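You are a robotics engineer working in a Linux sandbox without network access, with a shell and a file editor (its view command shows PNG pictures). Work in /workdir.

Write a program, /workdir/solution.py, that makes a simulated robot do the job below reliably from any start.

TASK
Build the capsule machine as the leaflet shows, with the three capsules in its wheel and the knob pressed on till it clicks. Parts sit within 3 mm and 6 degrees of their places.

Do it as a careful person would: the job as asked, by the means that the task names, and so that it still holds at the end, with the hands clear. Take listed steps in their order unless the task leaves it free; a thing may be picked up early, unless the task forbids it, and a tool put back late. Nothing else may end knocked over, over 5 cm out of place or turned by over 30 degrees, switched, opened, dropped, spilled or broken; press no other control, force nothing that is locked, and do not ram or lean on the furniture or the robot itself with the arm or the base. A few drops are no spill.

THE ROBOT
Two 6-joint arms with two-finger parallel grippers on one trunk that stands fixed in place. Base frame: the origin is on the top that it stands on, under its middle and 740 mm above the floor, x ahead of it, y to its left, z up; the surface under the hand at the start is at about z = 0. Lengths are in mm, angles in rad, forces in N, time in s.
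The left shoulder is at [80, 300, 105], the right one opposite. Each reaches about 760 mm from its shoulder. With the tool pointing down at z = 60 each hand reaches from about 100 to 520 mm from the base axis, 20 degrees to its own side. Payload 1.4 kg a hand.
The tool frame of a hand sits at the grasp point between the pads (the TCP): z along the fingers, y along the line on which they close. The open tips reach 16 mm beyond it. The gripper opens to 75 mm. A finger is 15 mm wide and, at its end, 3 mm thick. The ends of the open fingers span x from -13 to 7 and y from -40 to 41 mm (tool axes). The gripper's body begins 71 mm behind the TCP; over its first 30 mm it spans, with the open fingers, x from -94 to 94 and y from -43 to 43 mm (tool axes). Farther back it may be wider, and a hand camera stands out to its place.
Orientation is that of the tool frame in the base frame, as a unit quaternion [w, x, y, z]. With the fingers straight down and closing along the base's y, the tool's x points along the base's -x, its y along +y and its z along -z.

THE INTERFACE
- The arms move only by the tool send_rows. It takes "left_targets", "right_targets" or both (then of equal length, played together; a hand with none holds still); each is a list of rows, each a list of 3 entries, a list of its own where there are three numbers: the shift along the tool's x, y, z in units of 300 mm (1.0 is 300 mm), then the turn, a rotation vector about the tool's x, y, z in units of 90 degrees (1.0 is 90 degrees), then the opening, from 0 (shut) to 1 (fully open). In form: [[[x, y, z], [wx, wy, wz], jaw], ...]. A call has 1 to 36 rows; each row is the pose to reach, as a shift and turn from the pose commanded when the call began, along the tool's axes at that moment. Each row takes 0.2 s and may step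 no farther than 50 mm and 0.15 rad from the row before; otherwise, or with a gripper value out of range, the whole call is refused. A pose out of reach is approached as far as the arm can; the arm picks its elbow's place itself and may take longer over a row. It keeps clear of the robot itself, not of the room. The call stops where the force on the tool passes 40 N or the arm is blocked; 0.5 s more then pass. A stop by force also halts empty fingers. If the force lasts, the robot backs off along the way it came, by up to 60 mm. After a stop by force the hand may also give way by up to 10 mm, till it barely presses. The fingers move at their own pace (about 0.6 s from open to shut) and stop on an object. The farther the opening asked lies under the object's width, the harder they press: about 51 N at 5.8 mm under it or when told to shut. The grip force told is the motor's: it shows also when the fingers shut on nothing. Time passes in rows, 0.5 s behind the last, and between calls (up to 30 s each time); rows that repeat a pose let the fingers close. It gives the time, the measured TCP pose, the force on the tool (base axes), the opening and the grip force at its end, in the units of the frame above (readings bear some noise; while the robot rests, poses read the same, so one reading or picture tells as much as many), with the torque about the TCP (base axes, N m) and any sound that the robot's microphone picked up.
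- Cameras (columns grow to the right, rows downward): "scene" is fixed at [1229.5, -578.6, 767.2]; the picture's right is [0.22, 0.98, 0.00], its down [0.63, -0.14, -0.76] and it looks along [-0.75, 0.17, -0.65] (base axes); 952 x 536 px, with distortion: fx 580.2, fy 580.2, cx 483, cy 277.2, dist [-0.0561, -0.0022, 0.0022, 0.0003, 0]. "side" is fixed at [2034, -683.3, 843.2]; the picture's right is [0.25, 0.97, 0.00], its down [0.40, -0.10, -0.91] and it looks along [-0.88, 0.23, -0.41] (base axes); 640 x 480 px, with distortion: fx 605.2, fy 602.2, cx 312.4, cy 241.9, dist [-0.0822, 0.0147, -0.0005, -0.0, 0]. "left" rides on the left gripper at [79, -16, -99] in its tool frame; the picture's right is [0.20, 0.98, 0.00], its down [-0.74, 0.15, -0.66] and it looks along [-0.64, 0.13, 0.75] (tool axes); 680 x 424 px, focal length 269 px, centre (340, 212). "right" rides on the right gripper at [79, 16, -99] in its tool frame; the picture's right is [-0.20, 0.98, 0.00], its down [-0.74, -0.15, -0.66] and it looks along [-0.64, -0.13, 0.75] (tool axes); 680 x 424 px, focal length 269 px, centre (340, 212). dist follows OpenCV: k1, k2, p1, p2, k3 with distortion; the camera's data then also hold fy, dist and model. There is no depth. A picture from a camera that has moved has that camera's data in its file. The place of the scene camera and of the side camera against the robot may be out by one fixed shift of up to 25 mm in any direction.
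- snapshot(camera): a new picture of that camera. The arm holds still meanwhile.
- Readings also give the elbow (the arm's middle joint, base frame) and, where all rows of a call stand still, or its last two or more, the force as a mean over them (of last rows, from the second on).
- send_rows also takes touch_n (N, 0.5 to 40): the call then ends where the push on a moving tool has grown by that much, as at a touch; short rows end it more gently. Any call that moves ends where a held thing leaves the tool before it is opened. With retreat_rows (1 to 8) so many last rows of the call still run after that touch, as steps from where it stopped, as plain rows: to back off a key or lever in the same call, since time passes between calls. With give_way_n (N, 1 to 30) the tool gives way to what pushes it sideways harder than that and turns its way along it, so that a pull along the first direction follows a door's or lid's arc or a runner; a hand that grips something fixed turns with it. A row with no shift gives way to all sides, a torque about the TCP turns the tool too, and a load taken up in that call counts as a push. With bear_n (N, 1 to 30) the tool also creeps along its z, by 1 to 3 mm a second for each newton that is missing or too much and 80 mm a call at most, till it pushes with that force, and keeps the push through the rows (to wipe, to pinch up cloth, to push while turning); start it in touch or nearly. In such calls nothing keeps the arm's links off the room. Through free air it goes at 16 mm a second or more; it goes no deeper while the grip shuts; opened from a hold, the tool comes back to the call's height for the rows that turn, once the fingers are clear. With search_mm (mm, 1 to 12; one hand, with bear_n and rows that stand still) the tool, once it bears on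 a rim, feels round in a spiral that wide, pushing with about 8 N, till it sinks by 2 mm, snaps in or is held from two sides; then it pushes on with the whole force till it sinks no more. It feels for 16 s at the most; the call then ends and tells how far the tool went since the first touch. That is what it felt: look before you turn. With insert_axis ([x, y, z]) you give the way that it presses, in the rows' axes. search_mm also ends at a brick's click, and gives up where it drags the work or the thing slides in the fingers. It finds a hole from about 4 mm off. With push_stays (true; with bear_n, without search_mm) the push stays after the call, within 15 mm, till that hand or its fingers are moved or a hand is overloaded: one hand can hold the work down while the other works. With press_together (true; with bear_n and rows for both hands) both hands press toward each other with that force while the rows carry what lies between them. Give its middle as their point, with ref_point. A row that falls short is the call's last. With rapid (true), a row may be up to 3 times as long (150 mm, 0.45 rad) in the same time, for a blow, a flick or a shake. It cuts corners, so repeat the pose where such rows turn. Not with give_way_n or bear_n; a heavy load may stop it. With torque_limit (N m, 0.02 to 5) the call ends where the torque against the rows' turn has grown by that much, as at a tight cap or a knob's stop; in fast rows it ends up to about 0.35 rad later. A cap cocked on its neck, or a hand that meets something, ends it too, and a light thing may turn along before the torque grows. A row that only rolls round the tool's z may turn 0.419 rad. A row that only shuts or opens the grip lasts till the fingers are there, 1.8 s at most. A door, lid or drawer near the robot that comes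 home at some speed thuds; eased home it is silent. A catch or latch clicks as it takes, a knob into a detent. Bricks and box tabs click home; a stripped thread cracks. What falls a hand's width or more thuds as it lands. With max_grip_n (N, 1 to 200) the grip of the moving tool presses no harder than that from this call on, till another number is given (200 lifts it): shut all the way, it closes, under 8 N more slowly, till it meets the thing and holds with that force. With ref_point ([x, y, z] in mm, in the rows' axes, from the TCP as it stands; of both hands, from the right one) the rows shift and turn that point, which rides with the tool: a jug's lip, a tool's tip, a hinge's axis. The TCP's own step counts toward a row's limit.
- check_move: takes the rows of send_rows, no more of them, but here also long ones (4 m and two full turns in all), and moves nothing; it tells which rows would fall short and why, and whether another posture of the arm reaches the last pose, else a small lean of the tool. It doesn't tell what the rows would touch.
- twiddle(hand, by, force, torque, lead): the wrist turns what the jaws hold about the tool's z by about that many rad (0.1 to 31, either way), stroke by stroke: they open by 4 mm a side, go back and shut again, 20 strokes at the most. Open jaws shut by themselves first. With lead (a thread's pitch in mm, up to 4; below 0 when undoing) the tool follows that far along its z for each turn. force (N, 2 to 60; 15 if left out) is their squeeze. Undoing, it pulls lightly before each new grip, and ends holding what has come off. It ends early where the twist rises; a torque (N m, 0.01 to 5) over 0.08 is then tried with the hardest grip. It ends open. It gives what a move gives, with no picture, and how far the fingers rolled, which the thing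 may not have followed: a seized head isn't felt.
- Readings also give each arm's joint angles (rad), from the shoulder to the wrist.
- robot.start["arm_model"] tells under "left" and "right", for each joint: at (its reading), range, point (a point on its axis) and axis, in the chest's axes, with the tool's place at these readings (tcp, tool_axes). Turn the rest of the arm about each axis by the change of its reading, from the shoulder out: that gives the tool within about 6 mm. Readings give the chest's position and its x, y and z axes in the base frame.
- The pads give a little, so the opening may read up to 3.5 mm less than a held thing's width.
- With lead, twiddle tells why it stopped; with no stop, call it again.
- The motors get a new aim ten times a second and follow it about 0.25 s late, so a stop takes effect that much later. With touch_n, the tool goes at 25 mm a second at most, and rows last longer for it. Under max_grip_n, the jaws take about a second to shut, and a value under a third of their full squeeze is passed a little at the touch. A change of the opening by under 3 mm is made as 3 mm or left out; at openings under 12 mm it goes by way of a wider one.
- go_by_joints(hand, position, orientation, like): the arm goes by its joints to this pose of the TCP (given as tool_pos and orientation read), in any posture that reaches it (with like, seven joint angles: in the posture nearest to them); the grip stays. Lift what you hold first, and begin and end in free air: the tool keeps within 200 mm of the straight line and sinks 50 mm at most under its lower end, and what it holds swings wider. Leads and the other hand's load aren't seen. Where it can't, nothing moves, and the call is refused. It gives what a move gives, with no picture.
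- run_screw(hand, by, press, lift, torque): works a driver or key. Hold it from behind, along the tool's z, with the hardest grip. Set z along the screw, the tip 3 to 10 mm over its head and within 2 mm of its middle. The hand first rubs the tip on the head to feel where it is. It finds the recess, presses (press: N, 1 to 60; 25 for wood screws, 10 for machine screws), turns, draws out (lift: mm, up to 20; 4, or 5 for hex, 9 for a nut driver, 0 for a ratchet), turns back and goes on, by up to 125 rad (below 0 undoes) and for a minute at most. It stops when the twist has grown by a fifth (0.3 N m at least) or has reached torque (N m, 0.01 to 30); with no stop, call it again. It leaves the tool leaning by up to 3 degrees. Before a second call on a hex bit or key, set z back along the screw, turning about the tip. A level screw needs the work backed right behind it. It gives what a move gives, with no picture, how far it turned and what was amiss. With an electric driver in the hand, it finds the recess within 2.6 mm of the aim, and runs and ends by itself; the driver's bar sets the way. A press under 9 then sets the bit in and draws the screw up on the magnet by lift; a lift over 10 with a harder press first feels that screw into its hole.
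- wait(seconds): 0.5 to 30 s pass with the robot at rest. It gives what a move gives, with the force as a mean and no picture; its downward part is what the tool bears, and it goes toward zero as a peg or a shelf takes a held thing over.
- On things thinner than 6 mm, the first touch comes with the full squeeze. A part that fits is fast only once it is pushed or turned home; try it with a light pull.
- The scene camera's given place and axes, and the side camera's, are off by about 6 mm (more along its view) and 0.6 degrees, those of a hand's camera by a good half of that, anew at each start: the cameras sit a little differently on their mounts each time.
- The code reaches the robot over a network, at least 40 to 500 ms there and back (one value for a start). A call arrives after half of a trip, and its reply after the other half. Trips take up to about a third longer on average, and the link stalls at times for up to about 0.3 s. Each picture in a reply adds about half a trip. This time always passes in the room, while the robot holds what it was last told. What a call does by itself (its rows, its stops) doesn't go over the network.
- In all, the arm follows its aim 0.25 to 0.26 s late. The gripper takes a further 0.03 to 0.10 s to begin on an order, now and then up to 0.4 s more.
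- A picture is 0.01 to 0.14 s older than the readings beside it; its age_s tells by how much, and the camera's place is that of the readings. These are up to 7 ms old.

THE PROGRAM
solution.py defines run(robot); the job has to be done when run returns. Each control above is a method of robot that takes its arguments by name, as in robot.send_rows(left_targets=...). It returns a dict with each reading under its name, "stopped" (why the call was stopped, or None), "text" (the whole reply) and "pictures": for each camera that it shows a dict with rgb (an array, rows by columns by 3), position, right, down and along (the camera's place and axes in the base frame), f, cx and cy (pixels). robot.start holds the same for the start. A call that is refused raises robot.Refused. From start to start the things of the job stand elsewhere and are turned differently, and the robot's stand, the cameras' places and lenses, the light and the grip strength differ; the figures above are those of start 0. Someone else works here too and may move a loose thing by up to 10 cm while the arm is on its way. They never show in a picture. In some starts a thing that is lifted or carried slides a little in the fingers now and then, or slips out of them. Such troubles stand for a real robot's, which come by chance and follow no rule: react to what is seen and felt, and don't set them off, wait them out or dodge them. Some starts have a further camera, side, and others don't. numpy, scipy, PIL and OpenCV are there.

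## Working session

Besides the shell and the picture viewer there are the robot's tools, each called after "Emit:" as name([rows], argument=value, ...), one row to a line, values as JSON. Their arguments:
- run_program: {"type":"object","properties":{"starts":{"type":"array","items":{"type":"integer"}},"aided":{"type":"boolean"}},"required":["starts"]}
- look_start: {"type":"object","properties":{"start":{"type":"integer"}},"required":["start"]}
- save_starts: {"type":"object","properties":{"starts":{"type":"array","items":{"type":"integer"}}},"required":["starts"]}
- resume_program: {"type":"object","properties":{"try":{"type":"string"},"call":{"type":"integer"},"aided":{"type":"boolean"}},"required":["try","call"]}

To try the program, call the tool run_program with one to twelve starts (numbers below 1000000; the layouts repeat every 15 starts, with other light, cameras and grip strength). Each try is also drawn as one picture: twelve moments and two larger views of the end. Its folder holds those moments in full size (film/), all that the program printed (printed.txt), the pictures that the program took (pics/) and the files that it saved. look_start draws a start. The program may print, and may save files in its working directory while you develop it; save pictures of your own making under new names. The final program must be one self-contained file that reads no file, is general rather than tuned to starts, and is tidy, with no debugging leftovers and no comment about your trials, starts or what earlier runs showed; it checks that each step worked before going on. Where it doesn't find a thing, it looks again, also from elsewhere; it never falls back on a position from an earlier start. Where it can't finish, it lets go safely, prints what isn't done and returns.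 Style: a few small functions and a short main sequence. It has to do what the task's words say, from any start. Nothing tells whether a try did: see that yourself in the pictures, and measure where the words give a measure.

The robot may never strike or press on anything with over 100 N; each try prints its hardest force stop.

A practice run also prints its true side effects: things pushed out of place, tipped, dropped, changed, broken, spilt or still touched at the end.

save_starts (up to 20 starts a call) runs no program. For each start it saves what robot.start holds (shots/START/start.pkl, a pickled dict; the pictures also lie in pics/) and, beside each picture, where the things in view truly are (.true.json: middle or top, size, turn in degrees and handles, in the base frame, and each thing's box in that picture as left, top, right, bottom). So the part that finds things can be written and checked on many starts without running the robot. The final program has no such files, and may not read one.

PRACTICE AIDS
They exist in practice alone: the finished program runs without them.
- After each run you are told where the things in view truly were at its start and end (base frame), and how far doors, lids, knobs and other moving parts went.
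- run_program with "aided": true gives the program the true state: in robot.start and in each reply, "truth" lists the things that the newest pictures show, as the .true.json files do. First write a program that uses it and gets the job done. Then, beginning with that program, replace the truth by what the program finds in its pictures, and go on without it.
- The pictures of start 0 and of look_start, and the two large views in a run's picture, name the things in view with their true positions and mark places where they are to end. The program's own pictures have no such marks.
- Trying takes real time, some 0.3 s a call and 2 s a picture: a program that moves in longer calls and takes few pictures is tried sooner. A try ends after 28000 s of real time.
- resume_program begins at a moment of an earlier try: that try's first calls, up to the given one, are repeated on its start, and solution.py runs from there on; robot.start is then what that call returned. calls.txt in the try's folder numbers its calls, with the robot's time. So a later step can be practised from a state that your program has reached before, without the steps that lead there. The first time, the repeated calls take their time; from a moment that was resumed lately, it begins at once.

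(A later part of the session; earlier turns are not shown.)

```bash
cd /workdir; cat dev/src/d_arm.py dev/src/e_vision.py
```

```text
# ---------------------------------------------------------------- the arms

LOW = np.array([-2.583, -1.536, 0.30, -1.536, -1.536, -2.059])
HIGH = np.array([2.583, 2.059, 3.054, 1.536, 1.536, 2.059])
JOINT_AXES = np.array([Z, Y, Y, Y, X, Z])
JOINT_SHIFTS = np.array([(0, 0, 0), (20, 0, 0), (0, 0, 264), (-60, 0, 245), (0, 0, 74), (0, 0, 0)])
TO_TCP = pose((44, 0, 166.2))
MASSES = [(1.24, (0, 0, 132)), (0.85, (-30, 0, 122)), (0.46, (0, 0, 37)), (0.35, (0, 0, 10)), (0.6, (5, 0, 65))]
STIFFNESS = np.array([80, 80, 80, 10, 10, 10]) * 1000.0
JOINT_DOUBT = np.array([[1.7] * 6, [0, 0.15, 0.15, 1, 1, 1], [0.2, 0.15, 0.15, 0.3, 0.3, 0.4]]) * DEG
EYES = dict(right=(79.8, 14.8, -99), left=(78.5, -15.9, -98.5))


def chain(q):
    """Poses of the six links and of the TCP, from the foot of the arm."""
    links = [pose(JOINT_SHIFTS[j], q[..., j, None] * JOINT_AXES[j]) for j in range(6)] + [TO_TCP]
    return np.stack(list(itertools.accumulate(links, np.matmul)), -3)


def chain_angles(T):
    """Joint angles that bring the TCP to T; out of reach, the elbow comes out below its range."""
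    wrist = T[..., :3, 3] - T[..., :3, :3] @ TO_TCP[:3, 3]
    heading = np.arctan2(wrist[..., 1], wrist[..., 0])
    M = about(Z, -heading) @ T
    pitch = (np.arctan2(M[..., 0, 2], M[..., 2, 2]) + 1) % (2 * np.pi) - 1
    out = np.hypot(wrist[..., 0], wrist[..., 1]) - 20 - 74 * np.sin(pitch)
    rise = wrist[..., 2] - 74 * np.cos(pitch)
    fore = np.hypot(60, 245)
    bend = np.arccos(np.clip((out ** 2 + rise ** 2 - 264 ** 2 - fore ** 2) / (2 * 264 * fore), -1, 1))
    shoulder = np.arctan2(out, rise) - np.arctan2(fore * np.sin(bend), 264 + fore * np.cos(bend))
    elbow = bend + np.arctan2(60, 245)
    return np.stack([heading, shoulder, elbow, pitch - shoulder - elbow,
                     -np.arcsin(np.clip(M[..., 1, 2], -1, 1)), np.arctan2(M[..., 1, 0], M[..., 1, 1])], -1)


def joint_torques(links, point, force):
    """Torques (N mm) that a force at a point puts on the joints."""
    axes = np.einsum('...jik,jk->...ji', links[..., :6, :3, :3], JOINT_AXES)
    return (np.cross(point[..., None, :] - links[..., :6, :3, 3], force) * axes).sum(-1)


def weight_torques(q):
    """Torques (N m) of the arm's own weight."""
    links, total = chain(q), 0
    for j, (mass, middle) in enumerate(MASSES, 1):
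        point = links[..., j, :3, :] @ np.r_[middle, 1]
        total = total + joint_torques(links, point, -9.81e-3 * mass * Z) * (np.arange(6) <= j)
    return total


def slack(q):
    """How far the joints are from the ends of their ranges."""
    return np.minimum(q - LOW, HIGH - q).min(-1)


def balls(a, b, radius, count):
    return np.c_[np.linspace(a, b, count), np.full(count, radius)]


LINK_BALLS = [
    balls((0, 0, -60), (10, 0, 0), 45, 2),
    np.vstack([balls((0, 0, 50), (0, 0, 210), 36, 5), balls((0, -15, 264), (0, 15, 264), 42, 2)]),
    np.vstack([balls((-55, 0, 35), (-60, 0, 200), 34, 5), balls((-60, -12, 245), (-60, 12, 245), 38, 2)]),
    np.vstack([balls((-85, 0, 74), (-50, 0, 74), 35, 2), balls((-45, 0, 30), (-45, 0, 30), 36, 1)]),
    balls((0, 0, -5), (0, 0, 40), 37, 2)]
PALM_BALLS = np.vstack([np.c_[mesh(np.linspace(-82, 2, 5), (-32, -11, 11, 32), [-85]), np.full(20, 17)],
                        balls((-10, 0, -132), (60, 11, -108), 9, 6), balls((81, 15, -102), (81, 15, -102), 17, 1)])
FINGER_BALLS = np.vstack([balls((x0 - t, t, z), (x1 + t, t, z), t, n) for x0, x1, z, t, n in (
    (6.5, -6, 14, 1.6, 3), (7.5, -11, 6, 2, 3), (9, -17, -2, 2.5, 4), (10, -25, -12, 3, 4), (11, -32, -23, 4.5, 4),
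    (12, -40, -35, 6.5, 4), (14, -52, -50, 9, 4), (15, -94, -70, 10, 6))])
LINKS = sum(map(len, LINK_BALLS))


def hand_balls(opening, side):
    finger = FINGER_BALLS + [0, opening / 2, 0, 0]
    return np.vstack([PALM_BALLS * [1, side, 1, 1], finger, finger * [1, -1, 1, 1]])


class Arm(Frame):
    """The flange as the joints place it. Its state is the error of the joints' readings: a fixed part,
    a part that grows with the load, and a part that changes as the joints move."""

    def __init__(self, belief, hand):
        self.hand, self.side = hand, 1 if hand == 'right' else -1
        self.home = pose((60, -300 * self.side, 105))
        self.foot = Frame(belief, None, self.home, spread([7, 7, 3], 0.5))
        super().__init__(belief, self.foot, sigma=JOINT_DOUBT.ravel())
        self.tool = Frame(belief, self, sigma=spread(3, 1))
        self.eye = Frame(belief, self.tool)
        self.fingers = [Body(belief, 'finger', shape) for shape in FINGERS]
        self.errors, self.q, self.held = np.zeros((3, 6)), np.zeros(6), None
        self.command, self.jaw, self.claims = None, 75, []
        self.way, self.sag, self.band = np.zeros(6), np.zeros(6), np.array([0.3, 0.15, 0.9, 0.9, 0.65, 0.65]) * DEG

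    def read(self, reply):
        angles, s = reply[self.hand + '_joint angles'], self.side
        q = np.array([s * angles[0], angles[1], angles[3], angles[4], s * (angles[5] - np.pi / 2), s * angles[6]])
        self.forget(np.exp(-np.abs(q - self.q) / 0.25 - norm(q - self.q) / 1.5))
        self.q, self.load = q, weight_torques(q)
        self.opening = reply[self.hand + '_opening']
        self.correct(np.zeros(18))
        for finger, side in zip(self.fingers, (1, -1)):
            finger.parent, finger.local = self.tool, pose(side * self.opening / 2 * Y)

    def forget(self, keep):
        rows, cov = slice(self.slot.stop - 6, self.slot.stop), self.belief.cov
        self.errors[2] *= keep
        cov[rows] *= np.reshape(keep, (-1, 1))
        cov[:, rows] *= keep
        cov[rows, rows] += np.diag((1 - keep ** 2) * JOINT_DOUBT[2] ** 2)

    def error(self, load):
        return self.errors[0] + self.errors[1] * load + self.errors[2]

    def correct(self, step):
        self.errors += step.reshape(3, 6)
        self.link_poses = chain(self.q + self.error(self.load))
        self.local = self.link_poses[6]

    def basis(self):
        links = inv(self.local) @ self.link_poses[:6]
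        axes = np.einsum('jik,jk->ji', links[:, :3, :3], JOINT_AXES)
        J = np.c_[np.cross(links[:, :3, 3], axes), axes].T
        return np.c_[J, J * self.load, J]

    def friction(self, q):
        """How far each joint's command must lead to move it."""
        return self.band + np.abs(weight_torques(q)) * [0, 0.135 * DEG, 0, 0, 0, 0]

    def links(self, q):
        """Where the links and the tool truly are at these readings."""
        links = self.foot.local @ chain(q + self.error(weight_torques(q)))
        links[..., 6, :, :] = links[..., 6, :, :] @ self.tool.local
        return links

    def solve(self, T):
        """The readings at which the tool truly is at T."""
        q = chain_angles(inv(self.foot.local) @ T @ inv(self.tool.local))
        return np.where(q[..., 2:3] > 0.25, q - self.error(weight_torques(q - self.errors[0])), -9)

    def outline(self, links=None, opening=None, load=None):
        """Balls (centres, radii) that cover the links, the hand and its load, in this order."""
        links = self.links(self.q) if links is None else links
        hand = hand_balls(self.opening if opening is None else opening, self.side)
        if load:
            hand = np.vstack([hand, np.pad(carry(load.local, load.shape.skin), ((0, 0), (0, 1)))])
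        sets = LINK_BALLS + [hand]
        centres = [carry(links[..., j, :, :], part[:, :3]) for j, part in zip((0, 1, 2, 3, 4, 6), sets)]
        return np.concatenate(centres, -2), np.vstack(sets)[:, 3]


# ---------------------------------------------------------------- pictures

WOOD = np.array([0.14, -0.27])
HUES = dict(teal=(180, 24, 0.22), blue=(122, 25, 0.15), purple=(72, 24, 0.2), yellow=(-84, 12, 0.55),
            orange=(-52, 13, 0.46), red=(-12, 22, 0.42))


def soft_step(value):
    return np.clip(value + 0.5, 0, 1)


def likeness(tone, colour):
    """How much tones (log red/green, log blue/green, brightness) look like a colour, from 0 to 1."""
    a, b, bright = np.moveaxis(tone, -1, 0)
    strength = np.hypot(a, b)
    if colour == 'white':
        return soft_step((0.19 - strength) / 0.08) * soft_step((bright - 0.65) / 0.25)
    if colour == 'snow':
        return soft_step((0.1 - strength) / 0.03) * soft_step((bright - 1.16) / 0.14)
    if colour == 'dark':
        return soft_step((0.62 - bright) / 0.15)
    if colour == 'glass':
        return soft_step((0.08 - np.abs(a)) / 0.04) * soft_step((0.08 - np.abs(b + 0.18)) / 0.04)
    hue, width, least = HUES[colour]
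    off = np.abs((np.arctan2(b, a) / DEG - hue + 180) % 360 - 180)
    return soft_step((width - off) / 8) * soft_step((strength - least) / (0.3 * least))


def sample(image, pixels):
    flat = pixels.reshape(-1, 2).astype(np.float32)
    padded = np.pad(flat, ((0, -len(flat) % 1000 or 1000), (0, 0))).reshape(-1, 1000, 2)
    values = cv2.remap(image, padded, None, cv2.INTER_LINEAR, borderMode=cv2.BORDER_REPLICATE)
    return values.reshape(-1, *image.shape[2:])[:len(flat)].reshape(pixels.shape[:-1] + image.shape[2:])


def camera_pose(picture):
    axes = np.array([picture['right'], picture['down'], picture['along']]).T
    return pose(picture['position'], Rotation.from_matrix(axes).as_rotvec())


class View:
    """A picture, the frame it was taken from, and the parts of the robot that stood in it."""

    def __init__(self, picture, frame, arms):
        self.frame, self.dist = frame, picture.get('dist')
        self.focal = np.array([picture['f'], picture.get('fy', picture['f'])])
        self.centre = np.array([picture['cx'], picture['cy']]) - 0.5
        self.size = np.array(picture['rgb'].shape[1::-1])
        rgb = picture['rgb'].astype(np.float32)
        log = np.log(cv2.GaussianBlur(rgb, (0, 0), 0.8) + 8)
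        self.tone = np.dstack([log[..., 0] - log[..., 1], log[..., 2] - log[..., 1], np.exp(log.mean(2)) - 8])
        top = carry(inv(frame.world), table_grid(12))
        wood = sample(self.tone, self.project(top[self.shows(top)]))
        wood = wood[(np.abs(wood[:, :2] - WOOD) < [0.12, 0.14]).all(1)]
        level = np.median(wood, 0) if len(wood) > 40 else np.r_[WOOD, 135]
        self.tone -= np.r_[level[:2] - WOOD, 0].astype(np.float32)
        self.tone[..., 2] /= level[2]
        mix = np.array([[1 / 3, 1 / 3, 1 / 3], [1.2, -1.2, 0], [0, -1.2, 1.2]], np.float32)
        self.contrast = cv2.transform(cv2.GaussianBlur(rgb, (0, 0), 0.6), mix)
        self.grain = float(np.median(norm(self.contrast[::5, 1:] - self.contrast[::5, :-1], axis=2)))
        self.hands, self.balls = [], []
        for arm in arms:
            self.hands += [(f.shape, f.seen_from(frame)) for f in arm.fingers]
            self.hands.append((SHAPES['palm'], arm.tool.seen_from(frame)))
            centres, radii = arm.outline()
            centres = carry(inv(frame.world), centres)
            own = norm(arm.eye.seen_from(frame)[:3, 3]) < 10
            count = LINKS + (0 if own else len(PALM_BALLS))
            self.balls.append(np.c_[centres, radii + 2][:count])
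        self.balls = np.vstack(self.balls)

    def project(self, points):
        p = points[..., :2] / np.maximum(points[..., 2:], 1e-3)
        if self.dist is not None:
            k1, k2, p1, p2, k3 = self.dist
            r2 = np.minimum((p * p).sum(-1, keepdims=True), 1.5)
            p = p * (1 + r2 * (k1 + r2 * (k2 + r2 * k3)) + 2 * p @ [[p2], [p1]]) + r2 * [p2, p1]
        return p * self.focal + self.centre

    def shows(self, points):
        pixels = self.project(points)
        return (points[..., 2] > 20) & ((pixels > 3) & (pixels < self.size - 4)).all(-1)

    def cast(self, rays, scene):
        """Depth, normal and colour of the first opaque thing along each ray."""
        along = rays @ self.balls[:, :3].T
        inside = self.balls[:, 3] ** 2 - (self.balls[:, :3] ** 2).sum(1) + along ** 2
        depth = np.where((inside > 0) & (along > 0), along - np.sqrt(np.abs(inside)), np.inf).min(1)
        normal, colour = np.zeros_like(rays), np.full(len(rays), None)
        for shape, T in scene:
            origin, local = -T[:3, 3] @ T[:3, :3], rays @ T[:3, :3]
            if shape.colour == 'glass' or not len(rays_near(origin, local, shape.bounds)):
                continue
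            for solid in shape.solids:
                k = rays_near(origin, local, solid)
                if len(k):
                    t, n = solid.cast(origin, local[k])
                    first = t < depth[k]
                    depth[k[first]], normal[k[first]] = t[first], n[first] @ T[:3, :3].T
                    colour[k[first]] = solid.colour
        return depth, normal, colour

    def outline(self, targets, others, count=500):
        """Visible edge points of the targets, with their normals in the picture and the colours on both sides."""
        rows = []
        for shape, T in targets:
            e = shape.edges
            pitch = max(norm(T[:3, 3]), 100) / self.focal[0] * 2.5
            e = e[np.arange(len(e)) * 0.618034 % 1 < e[:, 12] / pitch]
            points, turned = carry(T, e[:, :3]), e[:, 3:12].reshape(-1, 3, 3) @ T[:3, :3].T
            facing = np.einsum('nij,nj->ni', turned, unit(points))
            crease = ((e[:, 6:9] * e[:, 9:12]).sum(1) < 0.87) & (shape.colour != 'glass')
            keep = self.shows(points) & (np.abs(facing[:, 0]) < 0.96) & (crease | (facing[:, 1] * facing[:, 2] < 0))
            inward = np.sign(np.cross(turned[:, 0], points) @ carry(T, shape.bounds.middle[None])[0])
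            rows.append(np.c_[points, turned[:, 0] * np.where(inward < 0, 1, -1)[:, None],
                              np.full(len(e), shape.colour == 'glass')][keep])
        rows = np.vstack(rows)
        rows = rows[np.arange(len(rows)) * 0.414214 % 1 < count / max(len(rows), 1)]
        points, glass = rows[:, :3], rows[:, 6] > 0
        normals = unit(self.project(points + 0.1 * rows[:, 3:6]) - self.project(points))[:, ::-1] * [1, -1]
        aside = np.c_[normals, np.zeros(len(points))] * 1.2 / self.focal[0] * points[:, 2:]
        hits = self.cast(unit(np.vstack([points, points - aside, points + aside])), targets + others)
        depth, normal, colour = (np.reshape(h, (3, len(points)) + h.shape[1:]) for h in hits)
        beyond = np.minimum(depth, 1e5) - norm(points, axis=1)
        touch = 8 * points[:, 2] / self.focal[0] + 1
        real = (colour[1] != colour[2]) | ((normal[1] * normal[2]).sum(1) < 0.85) | (np.ptp(beyond[1:], axis=0) > 2 * touch)
        keep = (beyond[0] > -0.4) & (beyond[1:].min(0) > -touch) & (glass | real & (beyond[1:].min(0) < touch))
        return points[keep], normals[keep], np.where(glass, [['glass'], [None]], colour[1:]).T[keep]

    def edge_profiles(self, points, normals, colours, reach):
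        """Along each normal, in half pixels: the strength and the exact place of the edges there."""
        t = np.arange(-2 * reach - 4, 2 * reach + 5, dtype=np.float32) / 2
        line = self.project(points)[:, None] + normals[:, None] * t[:, None]
        rows = [sample(self.contrast, line + k * normals[:, None, ::-1] * [1, -1]) for k in (-1.2, 0, 1.2)]
        across = norm(np.gradient(sum(rows) / 3, axis=1), axis=2) * 2
        sideways = norm(rows[2] - rows[0], axis=2) / 2.4
        strength = np.maximum(across - self.grain, 0) / (across + 4 + self.grain)
        strength *= across ** 2 / (across ** 2 + 2 * sideways ** 2 + 0.1)
        tone = sample(self.tone, line)
        for colour in set(colours.ravel()) - {None, 'board', 'glass'}:
            k = np.nonzero((colours == colour).any(1))[0]
            like = likeness(tone[k], colour)
            for side, shift in enumerate((3, -3)):
                beside = np.roll(like, shift, 1)
                strength[k] *= np.where((colours[k, side] == colour)[:, None], 0.1 + 0.9 * beside, 1 - 0.7 * beside)
        k = np.nonzero(colours[:, 0] == 'glass')[0]
        tinge = np.abs(tone[k, :, 0] + 0.1) + 0.4 * np.abs(tone[k, :, 1] + 0.08)
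        strength[k] = np.sqrt(strength[k]) * np.clip((np.roll(tinge, -3, 1) - np.roll(tinge, 3, 1)) / 0.06, 0.05, 1)
        before, after = np.roll(across, 1, 1), np.roll(across, -1, 1)
        strength *= (across >= before) & (across > after) & (np.abs(t) <= reach)
        place = t + np.clip(0.25 * (before - after) / np.minimum(before - 2 * across + after, -1e-6), -0.25, 0.25)
        return strength.astype(np.float32), place.astype(np.float32)


def rays_near(origin, rays, solid):
    to = solid.middle - origin
    return np.nonzero(to @ to - (rays @ to) ** 2 < solid.half @ solid.half + 0.1)[0]


class Match:
    """Fits a rigid group of shapes to the edges of a view, from a pose and its covariance."""
    STRAY = 0.1

    def __init__(self, view, group, others, T, doubt):
        self.view, self.group, self.others, self.start = view, group, others, T
        values, vectors = np.linalg.eigh(doubt * 1.5 + np.diag(spread(0.1, 0.05) ** 2))
        self.root = vectors * np.sqrt(np.abs(values))
        self.guess, self.quality, self.count, self.score = np.zeros(6), 0, 0, -np.inf
        for wide in (True, False):
            if not self.linearise(wide):
                return
            self.search() if wide else self.settle()

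    def linearise(self, wide):
        view = self.view
        self.pose = T = self.start @ untwist(self.root @ self.guess)
        points, normals, colours = view.outline([(s, T @ L) for s, L in self.group], self.others, 350 if wide else 700)
        self.count = len(points)
        if self.count < 12:
            return False
        pixels = view.project(points)
        slope = np.stack([((view.project(points + 0.01 * a) - pixels) * normals).sum(1) * 100 for a in T[:3, :3].T], 1)
        self.slopes = np.c_[slope, np.cross(carry(inv(T), points), slope)]
        self.J = self.slopes @ self.root
        self.blur = np.quantile(norm(self.J, axis=1), 0.8)
        self.reach = int(np.clip(2.5 * self.blur + 3, 4, 60)) if wide else 5
        self.strength, self.place = view.edge_profiles(points, normals, colours, self.reach)
        self.weight = min(1, 60 / self.count)
        return True

    def attraction(self, guesses, width):
        """For each guess and edge point: how well an edge agrees, and how far off it lies."""
        kernel = np.exp(-0.5 * (np.arange(-int(6 * width), int(6 * width) + 1) / 2 / width) ** 2)[None]
        shift = (guesses - self.guess) @ self.J.T
        cell = np.clip(np.rint(2 * shift).astype(int) + 2 * self.reach + 4, 0, 4 * self.reach + 8)
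        mass, moment = (cv2.filter2D(m, -1, kernel, borderType=cv2.BORDER_CONSTANT)[np.arange(self.count), cell]
                        for m in (self.strength, self.strength * self.place))
        mass = np.maximum(mass, 1e-4)
        return mass, moment / mass - shift

    def scores(self, guesses, width):
        mass = np.minimum(self.attraction(guesses, width)[0], 1)
        return self.weight * np.log1p(mass / self.STRAY).sum(1) - 0.5 * (guesses ** 2).sum(1)

    def improve(self, guesses, width):
        mass, off = self.attraction(guesses, width)
        weights = mass / (mass + 3 * self.STRAY) * self.weight / (0.6 * width) ** 2
        normal = (self.J.T * weights[:, None]) @ self.J + np.eye(6)
        return guesses + np.linalg.solve(normal, ((weights * off) @ self.J - guesses)[..., None])[..., 0]

    def search(self):
        width = np.clip(0.25 * self.blur, 1.2, 6)
        guesses = RANDOM.normal(size=(int(np.clip(150 * self.blur, 100, 1500)), 6))
        guesses[0] = 0
        guesses = guesses[np.argsort(-self.scores(guesses, width))[:int(np.clip(6 * self.blur, 6, 40))]]
        for w in np.geomspace(width, 1, 8):
            guesses = self.improve(guesses, w)
        self.guess = guesses[self.scores(guesses, 1).argmax()]

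    def settle(self):
        guess = self.guess[None]
        for width in (1.5, 1.2, 1, 0.8, 0.7, 0.7):
            guess = self.improve(guess, width)
        (mass,), (off,) = self.attraction(guess, 0.7)
        weights = mass / (mass + 3 * self.STRAY) * self.weight / 0.5 ** 2
        self.pose = self.start @ untwist(self.root @ guess[0])
        self.information = (self.slopes.T * weights) @ self.slopes
        self.pull = self.slopes.T @ (weights * off)
        self.quality = np.mean(mass / (mass + self.STRAY))
        self.surprise = norm(guess)
        self.score = self.quality - 0.004 * self.surprise ** 2
```

```bash
cd /workdir; cat dev/src/f_scene.py dev/src/h_design.py dev/src/j_steps.py dev/src/k_run.py
```

```text
# ---------------------------------------------------------------- the things on the table

TABLE, TABLE_HALF = about(Z, -44.5 * DEG, (295, -334, 0)), np.array([660, 365])
COUNTS = dict(mast=1, housing=1, deck=1, wheel=1, lid=1, leaflet=1, ramp=1, knob=1, cup=1, capsule=3, rack=1, post=4, pane=4)
PERIOD = dict(lid=90, wheel=90, post=90, rack=180, pane=180, knob=0, capsule=0)
LOOK_ALIKES = dict(housing=QUARTERS, deck=QUARTERS, cup=QUARTERS, ramp=QUARTERS[::2],
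                   post=QUARTERS[:3] / 3, wheel=QUARTERS / 4)
GOOD = 0.5


def table_grid(step, margin=0):
    half = TABLE_HALF - margin
    spots = carry(TABLE, mesh(np.arange(-half[0], half[0], step), np.arange(-half[1], half[1], step), [0]))
    return spots[(spots[:, 0] > -170) & (norm(spots - [60, -300, 0], axis=1) < 900)]


def probes(group, colour, step):
    """Points of a group of shapes that show a colour."""
    pieces = [(solid, rim, T) for shape, T in group for solid, rim in zip(shape.solids, shape.rims)
              if solid.colour == colour]
    sizes = np.cumsum([np.sort(solid.half)[1:].prod() for solid, _, _ in pieces])
    inside = []
    for k in RANDOM.permutation(np.searchsorted(sizes, np.linspace(0, sizes[-1], 62)[1:-1])):
        solid, rim, T = pieces[k]
        point = rim[RANDOM.integers(len(rim)), :3]
        inset = step * (0.4 if len(solid.hulls) > 1 else RANDOM.uniform(0.1, 2))
        inside.append(carry(T, point + (solid.middle - point) * min(1, inset / norm(solid.middle - point)))[0])
    return np.array(inside)


class Scene:
    """All things, both arms and the latest views."""

    def __init__(self, start):
        self.belief = belief = Belief()
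        self.arms = {hand: Arm(belief, hand) for hand in ('right', 'left')}
        self.bodies = [Body(belief, kind) for kind, count in COUNTS.items() for _ in range(count)]
        self.housing, self.rack = self.all('housing')[0], self.all('rack')[0]
        self.table = Frame(belief)
        self.all('mast')[0].rest(pose(), 8, 0)
        for pane, y in zip(self.all('pane'), SLOTS):
            pane.put(self.rack, pose((0, y, 10)), spread([0.8, 0.4, 0.1], [1, 0.1, 0.3]))
            pane.found = True
        self.cameras = dict(scene=Frame(belief, None, camera_pose(start['pictures']['scene']), spread(14, 0.6)))
        for hand, arm in self.arms.items():
            arm.read(start)
            mount = inv(tool_reading(start, hand)) @ camera_pose(start['pictures'][hand])
            arm.eye.put(arm.tool, mount, spread(3, 0.35))
            self.cameras[hand] = arm.eye
        self.views, self.spare = [], [Frame(belief) for _ in range(8)]

    def all(self, kind):
        return [b for b in self.bodies if b.kind == kind]

    def known(self):
        return [b for b in self.bodies if b.known]

    def other(self, arm):
        return self.arms['left' if arm.hand == 'right' else 'right']

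    def unseen_height(self):
        """How high things may stand that have not been found yet."""
        return max([b.shape.height for b in self.bodies if not b.known], default=0)

    def group(self, body):
        return [body] + [b for b in self.bodies if b.found and b.parent is body]

    def new_view(self, camera, picture):
        frame = self.spare.pop() if self.spare else self.views.pop(0).frame
        frame.put(self.cameras[camera], np.eye(4), np.zeros(6))
        frame.attach(None)
        self.views.append(View(picture, frame, self.arms.values()))
        return self.views[-1]

    def match(self, view, body, T=None, doubt=None):
        group = self.group(body)
        others = view.hands + [(b.shape, b.seen_from(view.frame)) for b in self.known() if b not in group]
        return Match(view, [(b.shape, b.seen_from(body)) for b in group], others,
                     body.seen_from(view.frame) if T is None else T,
                     self.belief.doubt(view.frame, body) if doubt is None else doubt)

    def fit(self, view, body):
        """Refine a thing's pose from a view; None if too little of it shows, else whether it is there."""
        match = self.match(view, body)
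        if match.quality > GOOD:
            self.belief.observe(view.frame, body, match.pose, match.information, match.pull)
        return None if match.count < 20 else match.quality > GOOD

    def fit_fingers(self, view, arm):
        first, second = arm.fingers
        group = [(first.shape, np.eye(4)), (second.shape, second.seen_from(first))]
        palm = [(SHAPES['palm'], arm.tool.seen_from(view.frame))]
        match = Match(view, group, palm, first.seen_from(arm.eye), self.belief.doubt(arm.eye, first))
        if match.quality > 0.3:
            self.belief.observe(arm.eye, first, match.pose, match.information, match.pull)
        view.hands = [(shape, first.seen_from(arm.eye) @ T) for shape, T in group] + palm + [
            entry for entry in view.hands if norm(entry[1][:3, 3]) > 160]

    def prominence(self, view, body):
        """About how many pixels across a thing shows."""
        corners = carry(body.seen_from(view.frame), body.shape.edges[::len(body.shape.edges) // 30, :3])
        return view.shows(corners).mean() ** 2 * body.shape.radius * view.focal[0] / norm(corners, axis=1).mean()

    def settle_view(self, view, skip=(), count=3):
        """Pin a view down by the largest things in it."""
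        marks = [b for b in self.known() if b.parent is None and b.shape.colour in HUES and b not in skip]
        for body in sorted(marks, key=lambda b: -self.prominence(view, b))[:count + 2]:
            if count and self.prominence(view, body) > 8 and self.fit(view, body):
                count -= 1

    def evidence(self, view, colour):
        """+1 where a view shows the colour, -1 where it does not, 0 where something known is in the way."""
        image = (2 * likeness(view.tone, colour) - 1).astype(np.float32)
        things = [(b.shape, b.seen_from(view.frame)) for b in self.known() if b.kind not in ('pane', 'rack')]
        hulls = [carry(T, s.corners) for shape, T in things + view.hands for s in shape.solids]
        hulls += [ball[:3] + lathe([(ball[3], 0)], sides=12) for ball in view.balls]
        mask = np.zeros(image.shape, np.uint8)
        for points in hulls:
            if points[:, 2].min() > 5:
                pixels = np.clip(np.rint(view.project(points)), -3000, 3000).astype(np.int32)
                cv2.fillConvexPoly(mask, cv2.convexHull(pixels), 1)
        image[cv2.dilate(mask, np.ones((3, 3), np.uint8)) > 0] = 0
        return cv2.GaussianBlur(image, (0, 0), 1)

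    def candidates(self, body, views):
        """The likeliest poses of a thing anywhere on the table."""
        colour = 'glass' if body is self.rack else body.shape.colour
        width = body.shape.bounds.half[0]
        step = np.clip(width / 6, 5, 24)
        inside = probes([(b.shape, b.seen_from(body)) for b in self.group(body)], colour, step)
        around = lathe([(1.6 * width + 8, 4)], sides=12)
        images = [self.evidence(view, 'snow' if body.kind == 'capsule' else colour) for view in views]
        if body.kind == 'leaflet':
            images = [cv2.morphologyEx(image, cv2.MORPH_CLOSE, np.ones((31, 31))) for image in images]

        def seen(points):
            for view, image in zip(views, images):
                local = carry(inv(view.frame.world), points)
                yield sample(image, view.project(local)) * view.shows(local), unit(local)

        def cost(places, count=60):
            poses, total = about(Z, places[:, 2], places * [1, 1, 0]), 0
            rings = seen(carry(poses, around)) if width < 30 else [(np.zeros((1, 1)), None)] * len(views)
            for (shown, rays), (ring, _) in zip(seen(carry(poses, inside[:count])), rings):
                rays = rays - rays.mean(1, keepdims=True)
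                size = norm(np.cross(rays[:, 1:], rays[:, :-1]), axis=2).mean(1) ** 0.5
                total = total - size * (shown.mean(1) - 2 * np.maximum((ring > 0).mean(1) - 0.35, 0))
            return total

        spots = table_grid(step)
        spots = spots[np.max([e.max(1) for e, _ in seen(spots[:, None] + inside[:4 if width < 30 else 16])], 0) > 0]
        yaws = np.arange(0, PERIOD.get(body.kind, 360) or 1, np.clip(1200 / width, 10, 90)) * DEG
        places = (spots[:, None] + np.outer(yaws, Z)).reshape(-1, 3)
        if len(places):
            costs = np.concatenate([cost(part, 20) for part in np.array_split(places, 1 + len(places) // 3000)])
            places = places[np.argsort(costs)[:1500]]
        for _ in range(5):
            if len(places):
                best = evolve(cost, places, [step, step, 0.2], 8, 64)
                places = places[norm(places[:, :2] - best[:2], axis=1) > min(width + 8, 40)]
                if cost(best[None])[0] < 0:
                    yield about(Z, best[2], best * [1, 1, 0])

    def best_match(self, view, body, poses, sigma):
        matches = [self.match(view, body, T, np.diag(sigma ** 2)) for T in inv(view.frame.world) @ poses]
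        return max(matches, key=lambda m: m.score if m.count >= 20 else -9)

    def accept(self, view, body, match):
        """Take a thing to stand on the table where a match has found it."""
        T = view.frame.world @ match.pose
        body.rest(about(Z, np.arctan2(T[1, 0], T[0, 0]), T[:3, 3] * [1, 1, 0]), 40, 20 * bool(PERIOD.get(body.kind, 1)))
        self.belief.observe(view.frame, body, match.pose, match.information, match.pull)

    def find(self, body, views):
        """Search the whole table for a thing."""
        body.found = False
        reach = np.clip(body.shape.bounds.half[0] / 10, 4, 15)
        sigma = spread([reach, reach, 1.5], [0.4, 0.4, 8 * bool(PERIOD.get(body.kind, 1))])
        for T in self.candidates(body, views):
            body.put(None, T, sigma)
            ranked = sorted(views, key=lambda v: -self.prominence(v, body))[:3]
            for view in ranked:
                match = self.best_match(view, body, T @ about(Z, LOOK_ALIKES.get(body.kind, [0])), sigma)
                if match.score > GOOD:
                    self.accept(view, body, match)
                    for other in ranked:
                        if other is not view:
                            self.fit(other, body)
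                    return True
        return False


def tool_reading(reply, hand):
    return pose(reply[hand + '_tool_pos'],
                Rotation.from_quat(np.roll(reply[hand + '_orientation'], -1)).as_rotvec())


# ---------------------------------------------------------------- the machine

def leaflet_steps(housing):
    """The seats of the parts, step by step."""
    def seat(kind, x, y, z, entry, yaw=0, drops=(0,)):
        return Seat(kind, housing, about(Z, yaw * DEG, (x, y, z)), entry, drops)

    sides = [(0, -PEG, 0), (PEG, 0, 90), (0, PEG, 0), (-PEG, 0, 90)]
    return [[seat('cup', 0, -107, TRAY_TOP, 7)],
            [seat('ramp', 0, -45, FLOOR_TOP, 9)],
            [seat('deck', 0, 0, WALL_TOP, PEG_TOP - WALL_TOP)],
            [seat('wheel', 0, 0, DECK_TOP, 22)],
            [seat('capsule', x, y, DECK_TOP, 22, drops=(16, 20)) for x, y in ((0, 34), (-34, 0), (34, 0))],
            [seat('post', a * PEG, b * PEG, DECK_TOP, PEG_TOP - DECK_TOP) for a, b in CORNERS],
            [seat('pane', x, y, DECK_TOP, 84, yaw, (0, 14, 28)) for x, y, yaw in sides],
            [seat('lid', 0, 0, POST_TOP, 34)],
            [seat('knob', 0, 0, POST_TOP + 17, 17)]]


# ---------------------------------------------------------------- the steps

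def search(scene, views):
    """Look for everything that is missing; tell whether all is known."""
    for kind in COUNTS:
        for body in scene.all(kind):
            if not body.found and not scene.find(body, views):
                break
    return all(body.known for body in scene.bodies)


def survey(rig):
    """Find all things, with the fixed camera and from above the table."""
    scene, (right, left) = rig.scene, rig.scene.arms.values()
    view = scene.new_view('scene', rig.robot.start['pictures']['scene'])
    for kind in ('housing', 'deck', 'wheel', 'lid', 'leaflet'):
        scene.find(scene.all(kind)[0], [view])
    for arm, x, y in ((right, 0, 130), (right, 330, 100), (right, -270, 110), (left, -300, 150), (left, -100, 170)):
        if arm is left:
            rig.park(right)
        rig.look_at(arm, carry(TABLE, [x, y, 30])[0], 340, 55)
    rig.look('scene')
    search(scene, scene.views)


def run(robot):
    rig = Rig(robot)
    survey(rig)
```

```bash
cd /workdir; cat dev/src/g_plan.py dev/src/i_motion.py
```

```text
# ---------------------------------------------------------------- keeping clear

FAR = 40


def gaps(points, radii, things):
    """The gap between each ball and the nearest of the things, up to FAR."""
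    gap = np.full(len(points), FAR, np.float32)
    for shape, T in things:
        corners = carry(T, shape.bounds.corners)
        near = np.arange(len(points))
        for k in (2, 0, 1):
            off = np.abs(points[near, k] - corners[:, k].mean()) - radii[near]
            near = near[off < np.ptp(corners[:, k]) / 2 + FAR]
        local = carry(inv(T).astype(np.float32), points[near])
        gap[near] = np.minimum(gap[near], np.min([b.distance(local) for b in shape.blocks], 0) - radii[near])
    return gap


def clearance(scene, arm, q, opening=None, skip=(), load=None, floor=0):
    """The least gap between the arm at these readings, with its load, and everything around it."""
    links = arm.links(q.reshape(-1, 6))
    centres, radii = arm.outline(links, opening, load)
    radii = radii + np.select([np.arange(len(radii)) < n for n in (LINKS, LINKS + len(PALM_BALLS))], [8, 3])
    upper = carry(inv(links[:, 1]), centres[:, LINKS:]) - 132 * Z
    upper[..., 2] = np.maximum(np.abs(upper[..., 2]) - 132, 0)
    least = np.minimum((norm(upper, axis=2) - radii[LINKS:]).min(1) - 40,
                       (centres[:, LINKS:, 2] - radii[LINKS:]).min(1) - floor)
    centres, radii = centres[:, 3:], radii[3:]
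    points, sizes = centres.reshape(-1, 3).astype(np.float32), np.tile(radii, len(links)).astype(np.float32)
    things = [(b.shape, b.world) for b in scene.known() if b not in skip and b is not arm.held]
    gap = gaps(points, sizes, things + [(SHAPES['foot'], a.foot.local) for a in scene.arms.values()])
    gap = np.minimum(gap, (points - TABLE[:3, 3]) @ TABLE[:3, 1] + TABLE_HALF[1] + 15 - sizes)
    other = scene.other(arm)
    for posture in [] if other in skip else [other.q, *other.claims]:
        others, reach = other.outline(other.links(posture))
        near = np.nonzero(((points > others.min(0) - 130) & (points < others.max(0) + 130)).all(1))[0]
        gap[near] = np.minimum(gap[near], (cdist(points[near], others[::2]) - reach[::2]).min(1) - sizes[near] - 15)
    return np.minimum(least, gap.reshape(len(links), -1).min(1)).reshape(q.shape[:-1])


def curve(start, bends, goal, count):
    """Points along cubic curves, one for each pair of control points."""
    t = np.linspace(0, 1, count)[:, None]
    return ((1 - t) ** 3 * start + 3 * t * (1 - t) ** 2 * bends[..., :1, :]
            + 3 * t ** 2 * (1 - t) * bends[..., 1:, :] + t ** 3 * goal)


def route(scene, arm, goal):
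    """Joint angles along a way to the goal that stays clear of everything."""
    def gap(q):
        return clearance(scene, arm, q, load=arm.held, floor=scene.unseen_height())

    def shortfall(path):
        tips = chain(path)[..., 6, :3, 3]
        wanted = [end + 0.4 * norm(tips - tips[:, k, None], axis=2) for end, k in zip(ends, (0, -1))]
        gaps_along = gap(path)
        beyond = np.maximum(np.minimum(0.05, slack(path[:, [0, -1]]).min()) - slack(path), 0) * 300
        return (np.maximum(np.minimum(np.minimum(*wanted), 30) - gaps_along, 0) + beyond,
                np.maximum(np.minimum(ends.min() - 2, 10) - gaps_along, 0) + beyond)

    def cost(bends):
        path = curve(arm.q, bends, goal, 26)
        tight, hit = shortfall(path)
        length = norm(np.diff(path, axis=1) * [1.5, 1.5, 1.2, 0.7, 0.6, 0.4], axis=2).sum(1)
        return tight.max(1) + 2 * tight.mean(1) + 5 * hit.max(1) + 4 * (length - norm(goal - arm.q))

    ends = gap(np.array([arm.q, goal]))
    straight = np.linspace(arm.q, goal, 4)[None, 1:3]
    for wide in (0.3, 0.6, 1):
        raised = straight - RANDOM.exponential(wide, (16, 2, 6)) * [0, 0.7, 0.5, 0.3, 0, 0]
        bends = straight if cost(straight)[0] < 4 else np.vstack([straight, raised])
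        path = curve(arm.q, evolve(cost, bends, wide, int(6 + 14 * wide), 20, enough=9), goal, 80)
        if shortfall(path[None])[1].max() < 1:
            return path
    raise Trouble(f'no clear way for the {arm.hand} arm')


def viewpoint(scene, arm, target, distance, rise, heading=None):
    """Joint angles at which the arm's camera sees the target from about this distance and elevation."""
    yaw, tip, roll, far, nod = RANDOM.uniform(-1, 1, (5, 6000))
    eyes = (about(Z, yaw * np.pi, target) @ about(Y, np.pi / 2 + rise + 0.6 * tip) @ about(Z, roll * np.pi)
            @ up(-distance * 1.8 ** far) @ about(X, 0.15 * nod - 0.3))
    q = arm.solve(eyes @ inv(arm.eye.local))
    cost = np.abs(far) + 0.7 * np.abs(tip) + 0.1 * norm(q - arm.q, axis=1) + 0.3 * np.abs(q[:, 4])
    if heading is not None:
        cost += 1 - np.cos(yaw * np.pi - heading)
    best = np.argsort(cost + 100 * (slack(q) < 0.1))[:min(300, (slack(q) >= 0.1).sum())]
    if len(best):
        gap = clearance(scene, arm, q[best], load=arm.held, floor=scene.unseen_height())
        centres, radii = scene.other(arm).outline()
        sight = np.linspace(eyes[best, :3, 3], target, 12)[:-3].reshape(-1, 3)
        hidden = (cdist(sight, centres) < radii + 15).any(1).reshape(-1, len(best)).any(0)
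        k = (cost[best] + hidden + (FAR - gap) / 25 + 100 * (gap < 20)).argmin()
        if gap[k] >= 20:
            return q[best[k]]
    raise Trouble(f'no place to look from for the {arm.hand} arm')


# ---------------------------------------------------------------- grips

ALL_ROUND = np.arange(24) * 15 * DEG
Pinch = namedtuple('Pinch', 'xs zs pad yaws width opening force')
PINCHES = dict(
    cup=Pinch([0], [21], 8, QUARTERS[1::2], 54, 73, 25),
    ramp=Pinch([0], [20], 6, QUARTERS[1::2], 44, 64, 200),
    deck=Pinch([0], [19], 6, ALL_ROUND, 23.4, 50, 200),
    wheel=Pinch([0], [104, 90], 0, ALL_ROUND, 15.8, 45, 200),
    capsule=Pinch([0], [14.5], 9, ALL_ROUND, 32, 56, 20),
    post=Pinch([0], [66, 54, 42], 0, QUARTERS, 22, 44, 200),
    pane=Pinch([0, -20, 20, -40, 40], [66, 54, 42, 30], 0, QUARTERS[::2], 3, 22, 200),
    lid=Pinch([0], [14], 8.5, ALL_ROUND, 31.6, 54, 200),
    knob=Pinch([0], [13], 8, ALL_ROUND, 38.4, 62, 200))
Seat = namedtuple('Seat', 'kind frame place entry drops', defaults=[(0,)])
Plan = namedtuple('Plan', 'merit arm body grip seat goal')


def symmetries(kind):
    return about(Z, np.arange(0, 360, PERIOD.get(kind, 360) or 15) * DEG)


@functools.cache
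def grips(kind):
    """Poses of the tool that can hold a thing, in the thing's frame, and their merits."""
    pinch = PINCHES[kind]
    x, z, yaw, tilt = mesh(pinch.xs, pinch.zs, pinch.yaws, np.arange(-88, 89, 8) * DEG).T
    raised = 2 * np.abs(np.sin(2 * tilt)) * (kind == 'lid')
    tools = about(Z, yaw, np.c_[x, 0 * x, z + raised]) @ about(Y, np.pi - tilt) @ up(-pinch.pad)
    hand = hand_balls(pinch.opening, 1)
    points = carry(tools, hand[:, :3]).reshape(-1, 3)
    gap = gaps(points, np.tile(hand[:, 3] + 6 * (hand[:, 2] < -60), len(tools)), [(SHAPES[kind], np.eye(4))])
    free = gap.reshape(len(tools), -1).min(1) > 0
    return tools[free], (-3 * tilt ** 2 - 0.04 * (pinch.zs[0] - z) - 0.08 * np.abs(x))[free]


def stand_off(shape, T, grip):
    """How far the open hand must rise from a grip to be clear above a thing that lies at T."""
    return carry(T, shape.bounds.corners)[:, 2].max() - (T @ grip)[..., 2, 3] + 28


def ease(scene, arm, body, tools, rise, opening):
    """How freely the arm holds a thing at these poses of the tool and rises from them; -inf if it cannot."""
    flat = tools.reshape(-1, 4, 4)
    _, first, back = np.unique(flat.reshape(-1, 16).round(2) + 0.0, axis=0, return_index=True, return_inverse=True)
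    heights = np.outer(np.broadcast_to(rise, tools.shape[:-2]).ravel()[first], [0, 0.4, 1])
    q = arm.solve(up(heights) @ flat[first, None])
    room, gap = slack(q).min(1), np.zeros(len(q))
    if (room > 0.06).any():
        gap[room > 0.06] = clearance(scene, arm, q[room > 0.06], opening, [body, scene.other(arm)], floor=-10).min(1)
    merit = 40 * np.minimum(room, 0.25) + 1.2 * np.minimum(gap, 14) - 2 * np.abs(q[:, 0, 4]) - 2 * (arm.side < 0)
    return np.where(gap > 2, merit, -np.inf)[back.ravel()].reshape(tools.shape[:-2])


def takes(scene, arm, body, T):
    """The merit of each grip for taking up a thing that lies at T."""
    tools, merit = grips(body.kind)
    return merit + ease(scene, arm, body, T @ tools, stand_off(body.shape, T, tools), PINCHES[body.kind].opening)


def puts(scene, arm, body, seat, tools):
    """For each grip: the merit of putting a thing on a seat, and the thing's pose there at which it is let go."""
    goals = seat.place @ up(np.array(seat.drops))[:, None] @ symmetries(body.kind)
    rise = np.maximum(seat.entry + 6 - np.array(seat.drops), 24)[:, None]
    merit = ease(scene, arm, body, seat.frame.world @ goals @ tools[:, None, None], rise, PINCHES[body.kind].width + 8)
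    merit = (merit - 0.25 * np.array(seat.drops)[:, None]).reshape(len(tools), -1)
    return merit.max(1), goals.reshape(-1, 4, 4)[merit.argmax(1)]


def best_plan(arm, body, seat, tools, take, put):
    k = (take + put[0]).argmax()
    return Plan(take[k] + put[0][k], arm, body, tools[k], seat, put[1][k])


def free_spots(scene, body):
    """Seats on which a thing can be put down for a while."""
    if body.kind == 'pane':
        slots = [pose((0, y, 10)) for y in SLOTS]
        return [Seat('pane', scene.rack, T, 9) for T in slots if all(
            norm((scene.rack.world @ T - p.world)[:3, 3]) > 20 for p in scene.all('pane'))]
    spots = table_grid(25, 30 + body.shape.bounds.half[0])
    things = [(b.shape, b.world) for b in scene.known() if b is not body]
    room = gaps(spots + 5 * Z, np.full(len(spots), body.shape.radius), things)
    cost = np.abs(norm(spots - [60, -300, 0], axis=1) - 400) + 0.15 * norm(spots - body.world[:3, 3], axis=1)
    cost, seats = np.where(room > 0, cost - 4 * room, np.inf), []
    while len(seats) < 4 and np.isfinite(cost.min()):
        seats.append(spots[cost.argmin()])
        cost[norm(spots - seats[-1], axis=1) < 90] = np.inf
    yaws = [0] if len(PINCHES[body.kind].yaws) > 4 else np.arange(0, PERIOD.get(body.kind, 360), 30) * DEG
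    return [Seat(body.kind, scene.table, about(Z, yaw, spot), 10) for spot in seats for yaw in yaws]


def plan_move(scene, bodies, seats):
    """The next move toward filling the seats: to the hardest of them, or to a spot for a new grip."""
    arms, tools = list(scene.arms.values()), grips(seats[0].kind)[0]
    onward = [(arm, seat, puts(scene, arm, bodies[0], seat, tools)) for arm in arms for seat in seats]
    holders = [arm for arm in arms if arm.held]
    if holders:
        starts = [(arm, arm.held, inv(arm.held.local)[None], np.full(1, 30)) for arm in holders]
        plans = [best_plan(arm, body, seat, grip, take, puts(scene, arm, body, seat, grip))
                 for arm, body, grip, take in starts for seat in seats]
    else:
        starts = [(arm, body, tools, takes(scene, arm, body, body.world)) for arm in arms for body in bodies]
        plans = [best_plan(arm, body, seat, tools, take, put)
                 for arm, body, _, take in starts for same, seat, put in onward if same is arm]
    each = [max((p for p in plans if p.seat is seat), key=lambda p: p.merit) for seat in seats]
    direct = min(each, key=lambda p: (p.merit < 24, abs(p.merit - 24)))
    if direct.merit >= 24:
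        return direct
    plans = [direct]
    arm, body, grip, take = max(starts, key=lambda start: start[3].max())
    for spot in free_spots(scene, body):
        first = best_plan(arm, body, spot, grip, take, puts(scene, arm, body, spot, grip))
        if first.merit > 0:
            again = {a: takes(scene, a, body, spot.frame.world @ spot.place) for a in arms}
            second = max((again[a] + put[0]).max() for a, _, put in onward)
            plans.append(first._replace(merit=min(first.merit, second - 10) + 0.1 * first.merit - 4))
    best = max(plans, key=lambda p: p.merit)
    if not np.isfinite(best.merit):
        raise Trouble(f'no grip brings the {body.kind} to its place')
    return best


# ---------------------------------------------------------------- moving and looking

PARK = dict(right=np.array([-0.8, -0.3, 1.0, 1.2, 0, 0]), left=np.array([0.2, -0.3, 1.3, 1.2, 0, 0]))


def between(A, B):
    """Poses along the straight line from A to B."""
    step = twist(inv(A) @ B)
    count = 2 + int(norm(step[:3]) / 3 + norm(step[3:]) / 0.03)
    return A @ untwist(np.outer(np.linspace(0, 1, count), step))


def paced(commands, step):
    """Rows along a path of joint angles, at most `step` mm apart and slower at both ends."""
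    moves = norm(np.diff(chain(commands)[:, 6, :3, 3], axis=0), axis=1)
    effort = np.r_[0, np.cumsum(np.maximum(moves / step, np.abs(np.diff(commands, axis=0)).sum(1) / 0.13) + 1e-9)]
    count = int(effort[-1]) + 1
    speeds = np.r_[0.5, np.ones(count), 0.6, 0.3, 0.1] if count > 5 else np.ones(count)
    marks = np.cumsum(speeds) / speeds.sum() * effort[-1]
    return np.stack([np.interp(marks, effort, column) for column in commands.T], 1)


class Rig:
    """Drives the soft arms to where they truly should be, and takes the pictures."""

    def __init__(self, robot):
        self.robot, self.scene = robot, Scene(robot.start)

    def call(self, tool, **arguments):
        reply = getattr(self.robot, tool)(**arguments)
        for arm in self.scene.arms.values():
            arm.read(reply)
        return reply

    def anchor(self, arm):
        """Command the pose that the arm is in, so that rows have a known origin."""
        q, s = arm.q + arm.sag, arm.side
        T = arm.home @ chain(q)[6]
        self.call('go_by_joints', hand=arm.hand, position=T[:3, 3].tolist(),
                  orientation=np.roll(Rotation.from_matrix(T[:3, :3]).as_quat(), 1).tolist(),
                  like=[float(a) for a in (s * q[0], q[1], 0, q[2], q[3], s * q[4] + np.pi / 2, s * q[5])])
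        arm.command = q

    def play(self, arm, commands, step=30, **options):
        """Run through commanded joint angles; tell what was said on the way."""
        if arm.command is None:
            self.anchor(arm)
        commands, text = paced(np.vstack([arm.command, commands]), step), ''
        for part in np.array_split(commands, 1 + len(commands) // 25):
            moves = twist(inv(chain(arm.command)[6]) @ chain(part)[:, 6]) / np.repeat([300, np.pi / 2], 3)
            rows = [[move[:3].tolist(), move[3:].tolist(), arm.jaw / 75] for move in moves]
            arm.command = None
            reply = self.call('send_rows', **{arm.hand + '_targets': rows}, **options)
            if reply['stopped']:
                raise Trouble(f'the {arm.hand} arm was stopped: {reply["stopped"]}')
            arm.command, text = part[-1], text + reply['text']
        return text

    def follow(self, arm, path, step=30, learn=True, push=0):
        """Bring the joints along a path, making up for their sag and friction and for a downward push."""
        if slack(path).min() < -0.02:
            raise Trouble(f'out of reach for the {arm.hand} arm')
        at, commands = arm.q, []
        for q in path:
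            moves = np.abs(q - at) > 0.05 * DEG
            arm.way, at = np.where(moves, np.sign(q - at), arm.way), np.where(moves, q, at)
            commands.append(q + arm.sag + arm.way * arm.friction(q))
        links = chain(path)
        point = (links[:, 6] @ (arm.held.local if arm.held else np.eye(4)))[:, :3, 3]
        commands += joint_torques(links, point, -np.multiply.outer(push, Z)) / STIFFNESS
        text = self.play(arm, np.clip(commands, LOW - 0.03, HIGH), step)
        if learn:
            miss = np.clip(path[-1] - arm.q, -2 * DEG, 2 * DEG)
            arm.sag, arm.band = arm.sag + 0.6 * miss, np.maximum(arm.band + 0.1 * miss * arm.way, 0)
        return text

    def travel(self, arm, q):
        arm.claims = []
        if np.abs(q - arm.q).max() > 0.04:
            self.follow(arm, route(self.scene, arm, q), 36)

    def glide(self, arm, T, step=12, learn=True):
        self.follow(arm, arm.solve(between(arm.tool.world, T)), step, learn)

    def settle(self, arm, T, tolerance=0.6):
        for _ in range(4):
            off = twist(inv(arm.tool.world) @ T)
            if norm(off * [1, 1, 1, 50, 50, 50]) < tolerance:
                break
            self.glide(arm, T)

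    def rise(self, arm, height):
        """Go straight up, as far as the arm can."""
        path = arm.solve(between(arm.tool.world, up(height) @ arm.tool.world))
        path = path[np.cumprod(slack(path) > min(0.03, slack(arm.q) - 0.005)) > 0]
        if len(path) > 1:
            self.follow(arm, path, 10, learn=False)

    def jaws(self, arm, opening, **options):
        arm.jaw = opening
        if arm.command is None:
            self.anchor(arm)
        self.play(arm, arm.command[None], **options)

    def look(self, camera, skip=()):
        """A new view, pinned down by the things in it."""
        scene = self.scene
        view = scene.new_view(camera, self.robot.snapshot(camera=camera)['pictures'][camera])
        if camera in scene.arms and not scene.arms[camera].held:
            scene.fit_fingers(view, scene.arms[camera])
        scene.settle_view(view, skip)
        return view

    def look_at(self, arm, target, distance, rise, heading=None):
        self.travel(arm, viewpoint(self.scene, arm, target, distance, rise * DEG, heading))
        return self.look(arm.hand)

    def park(self, arm):
        self.travel(arm, PARK[arm.hand])
```

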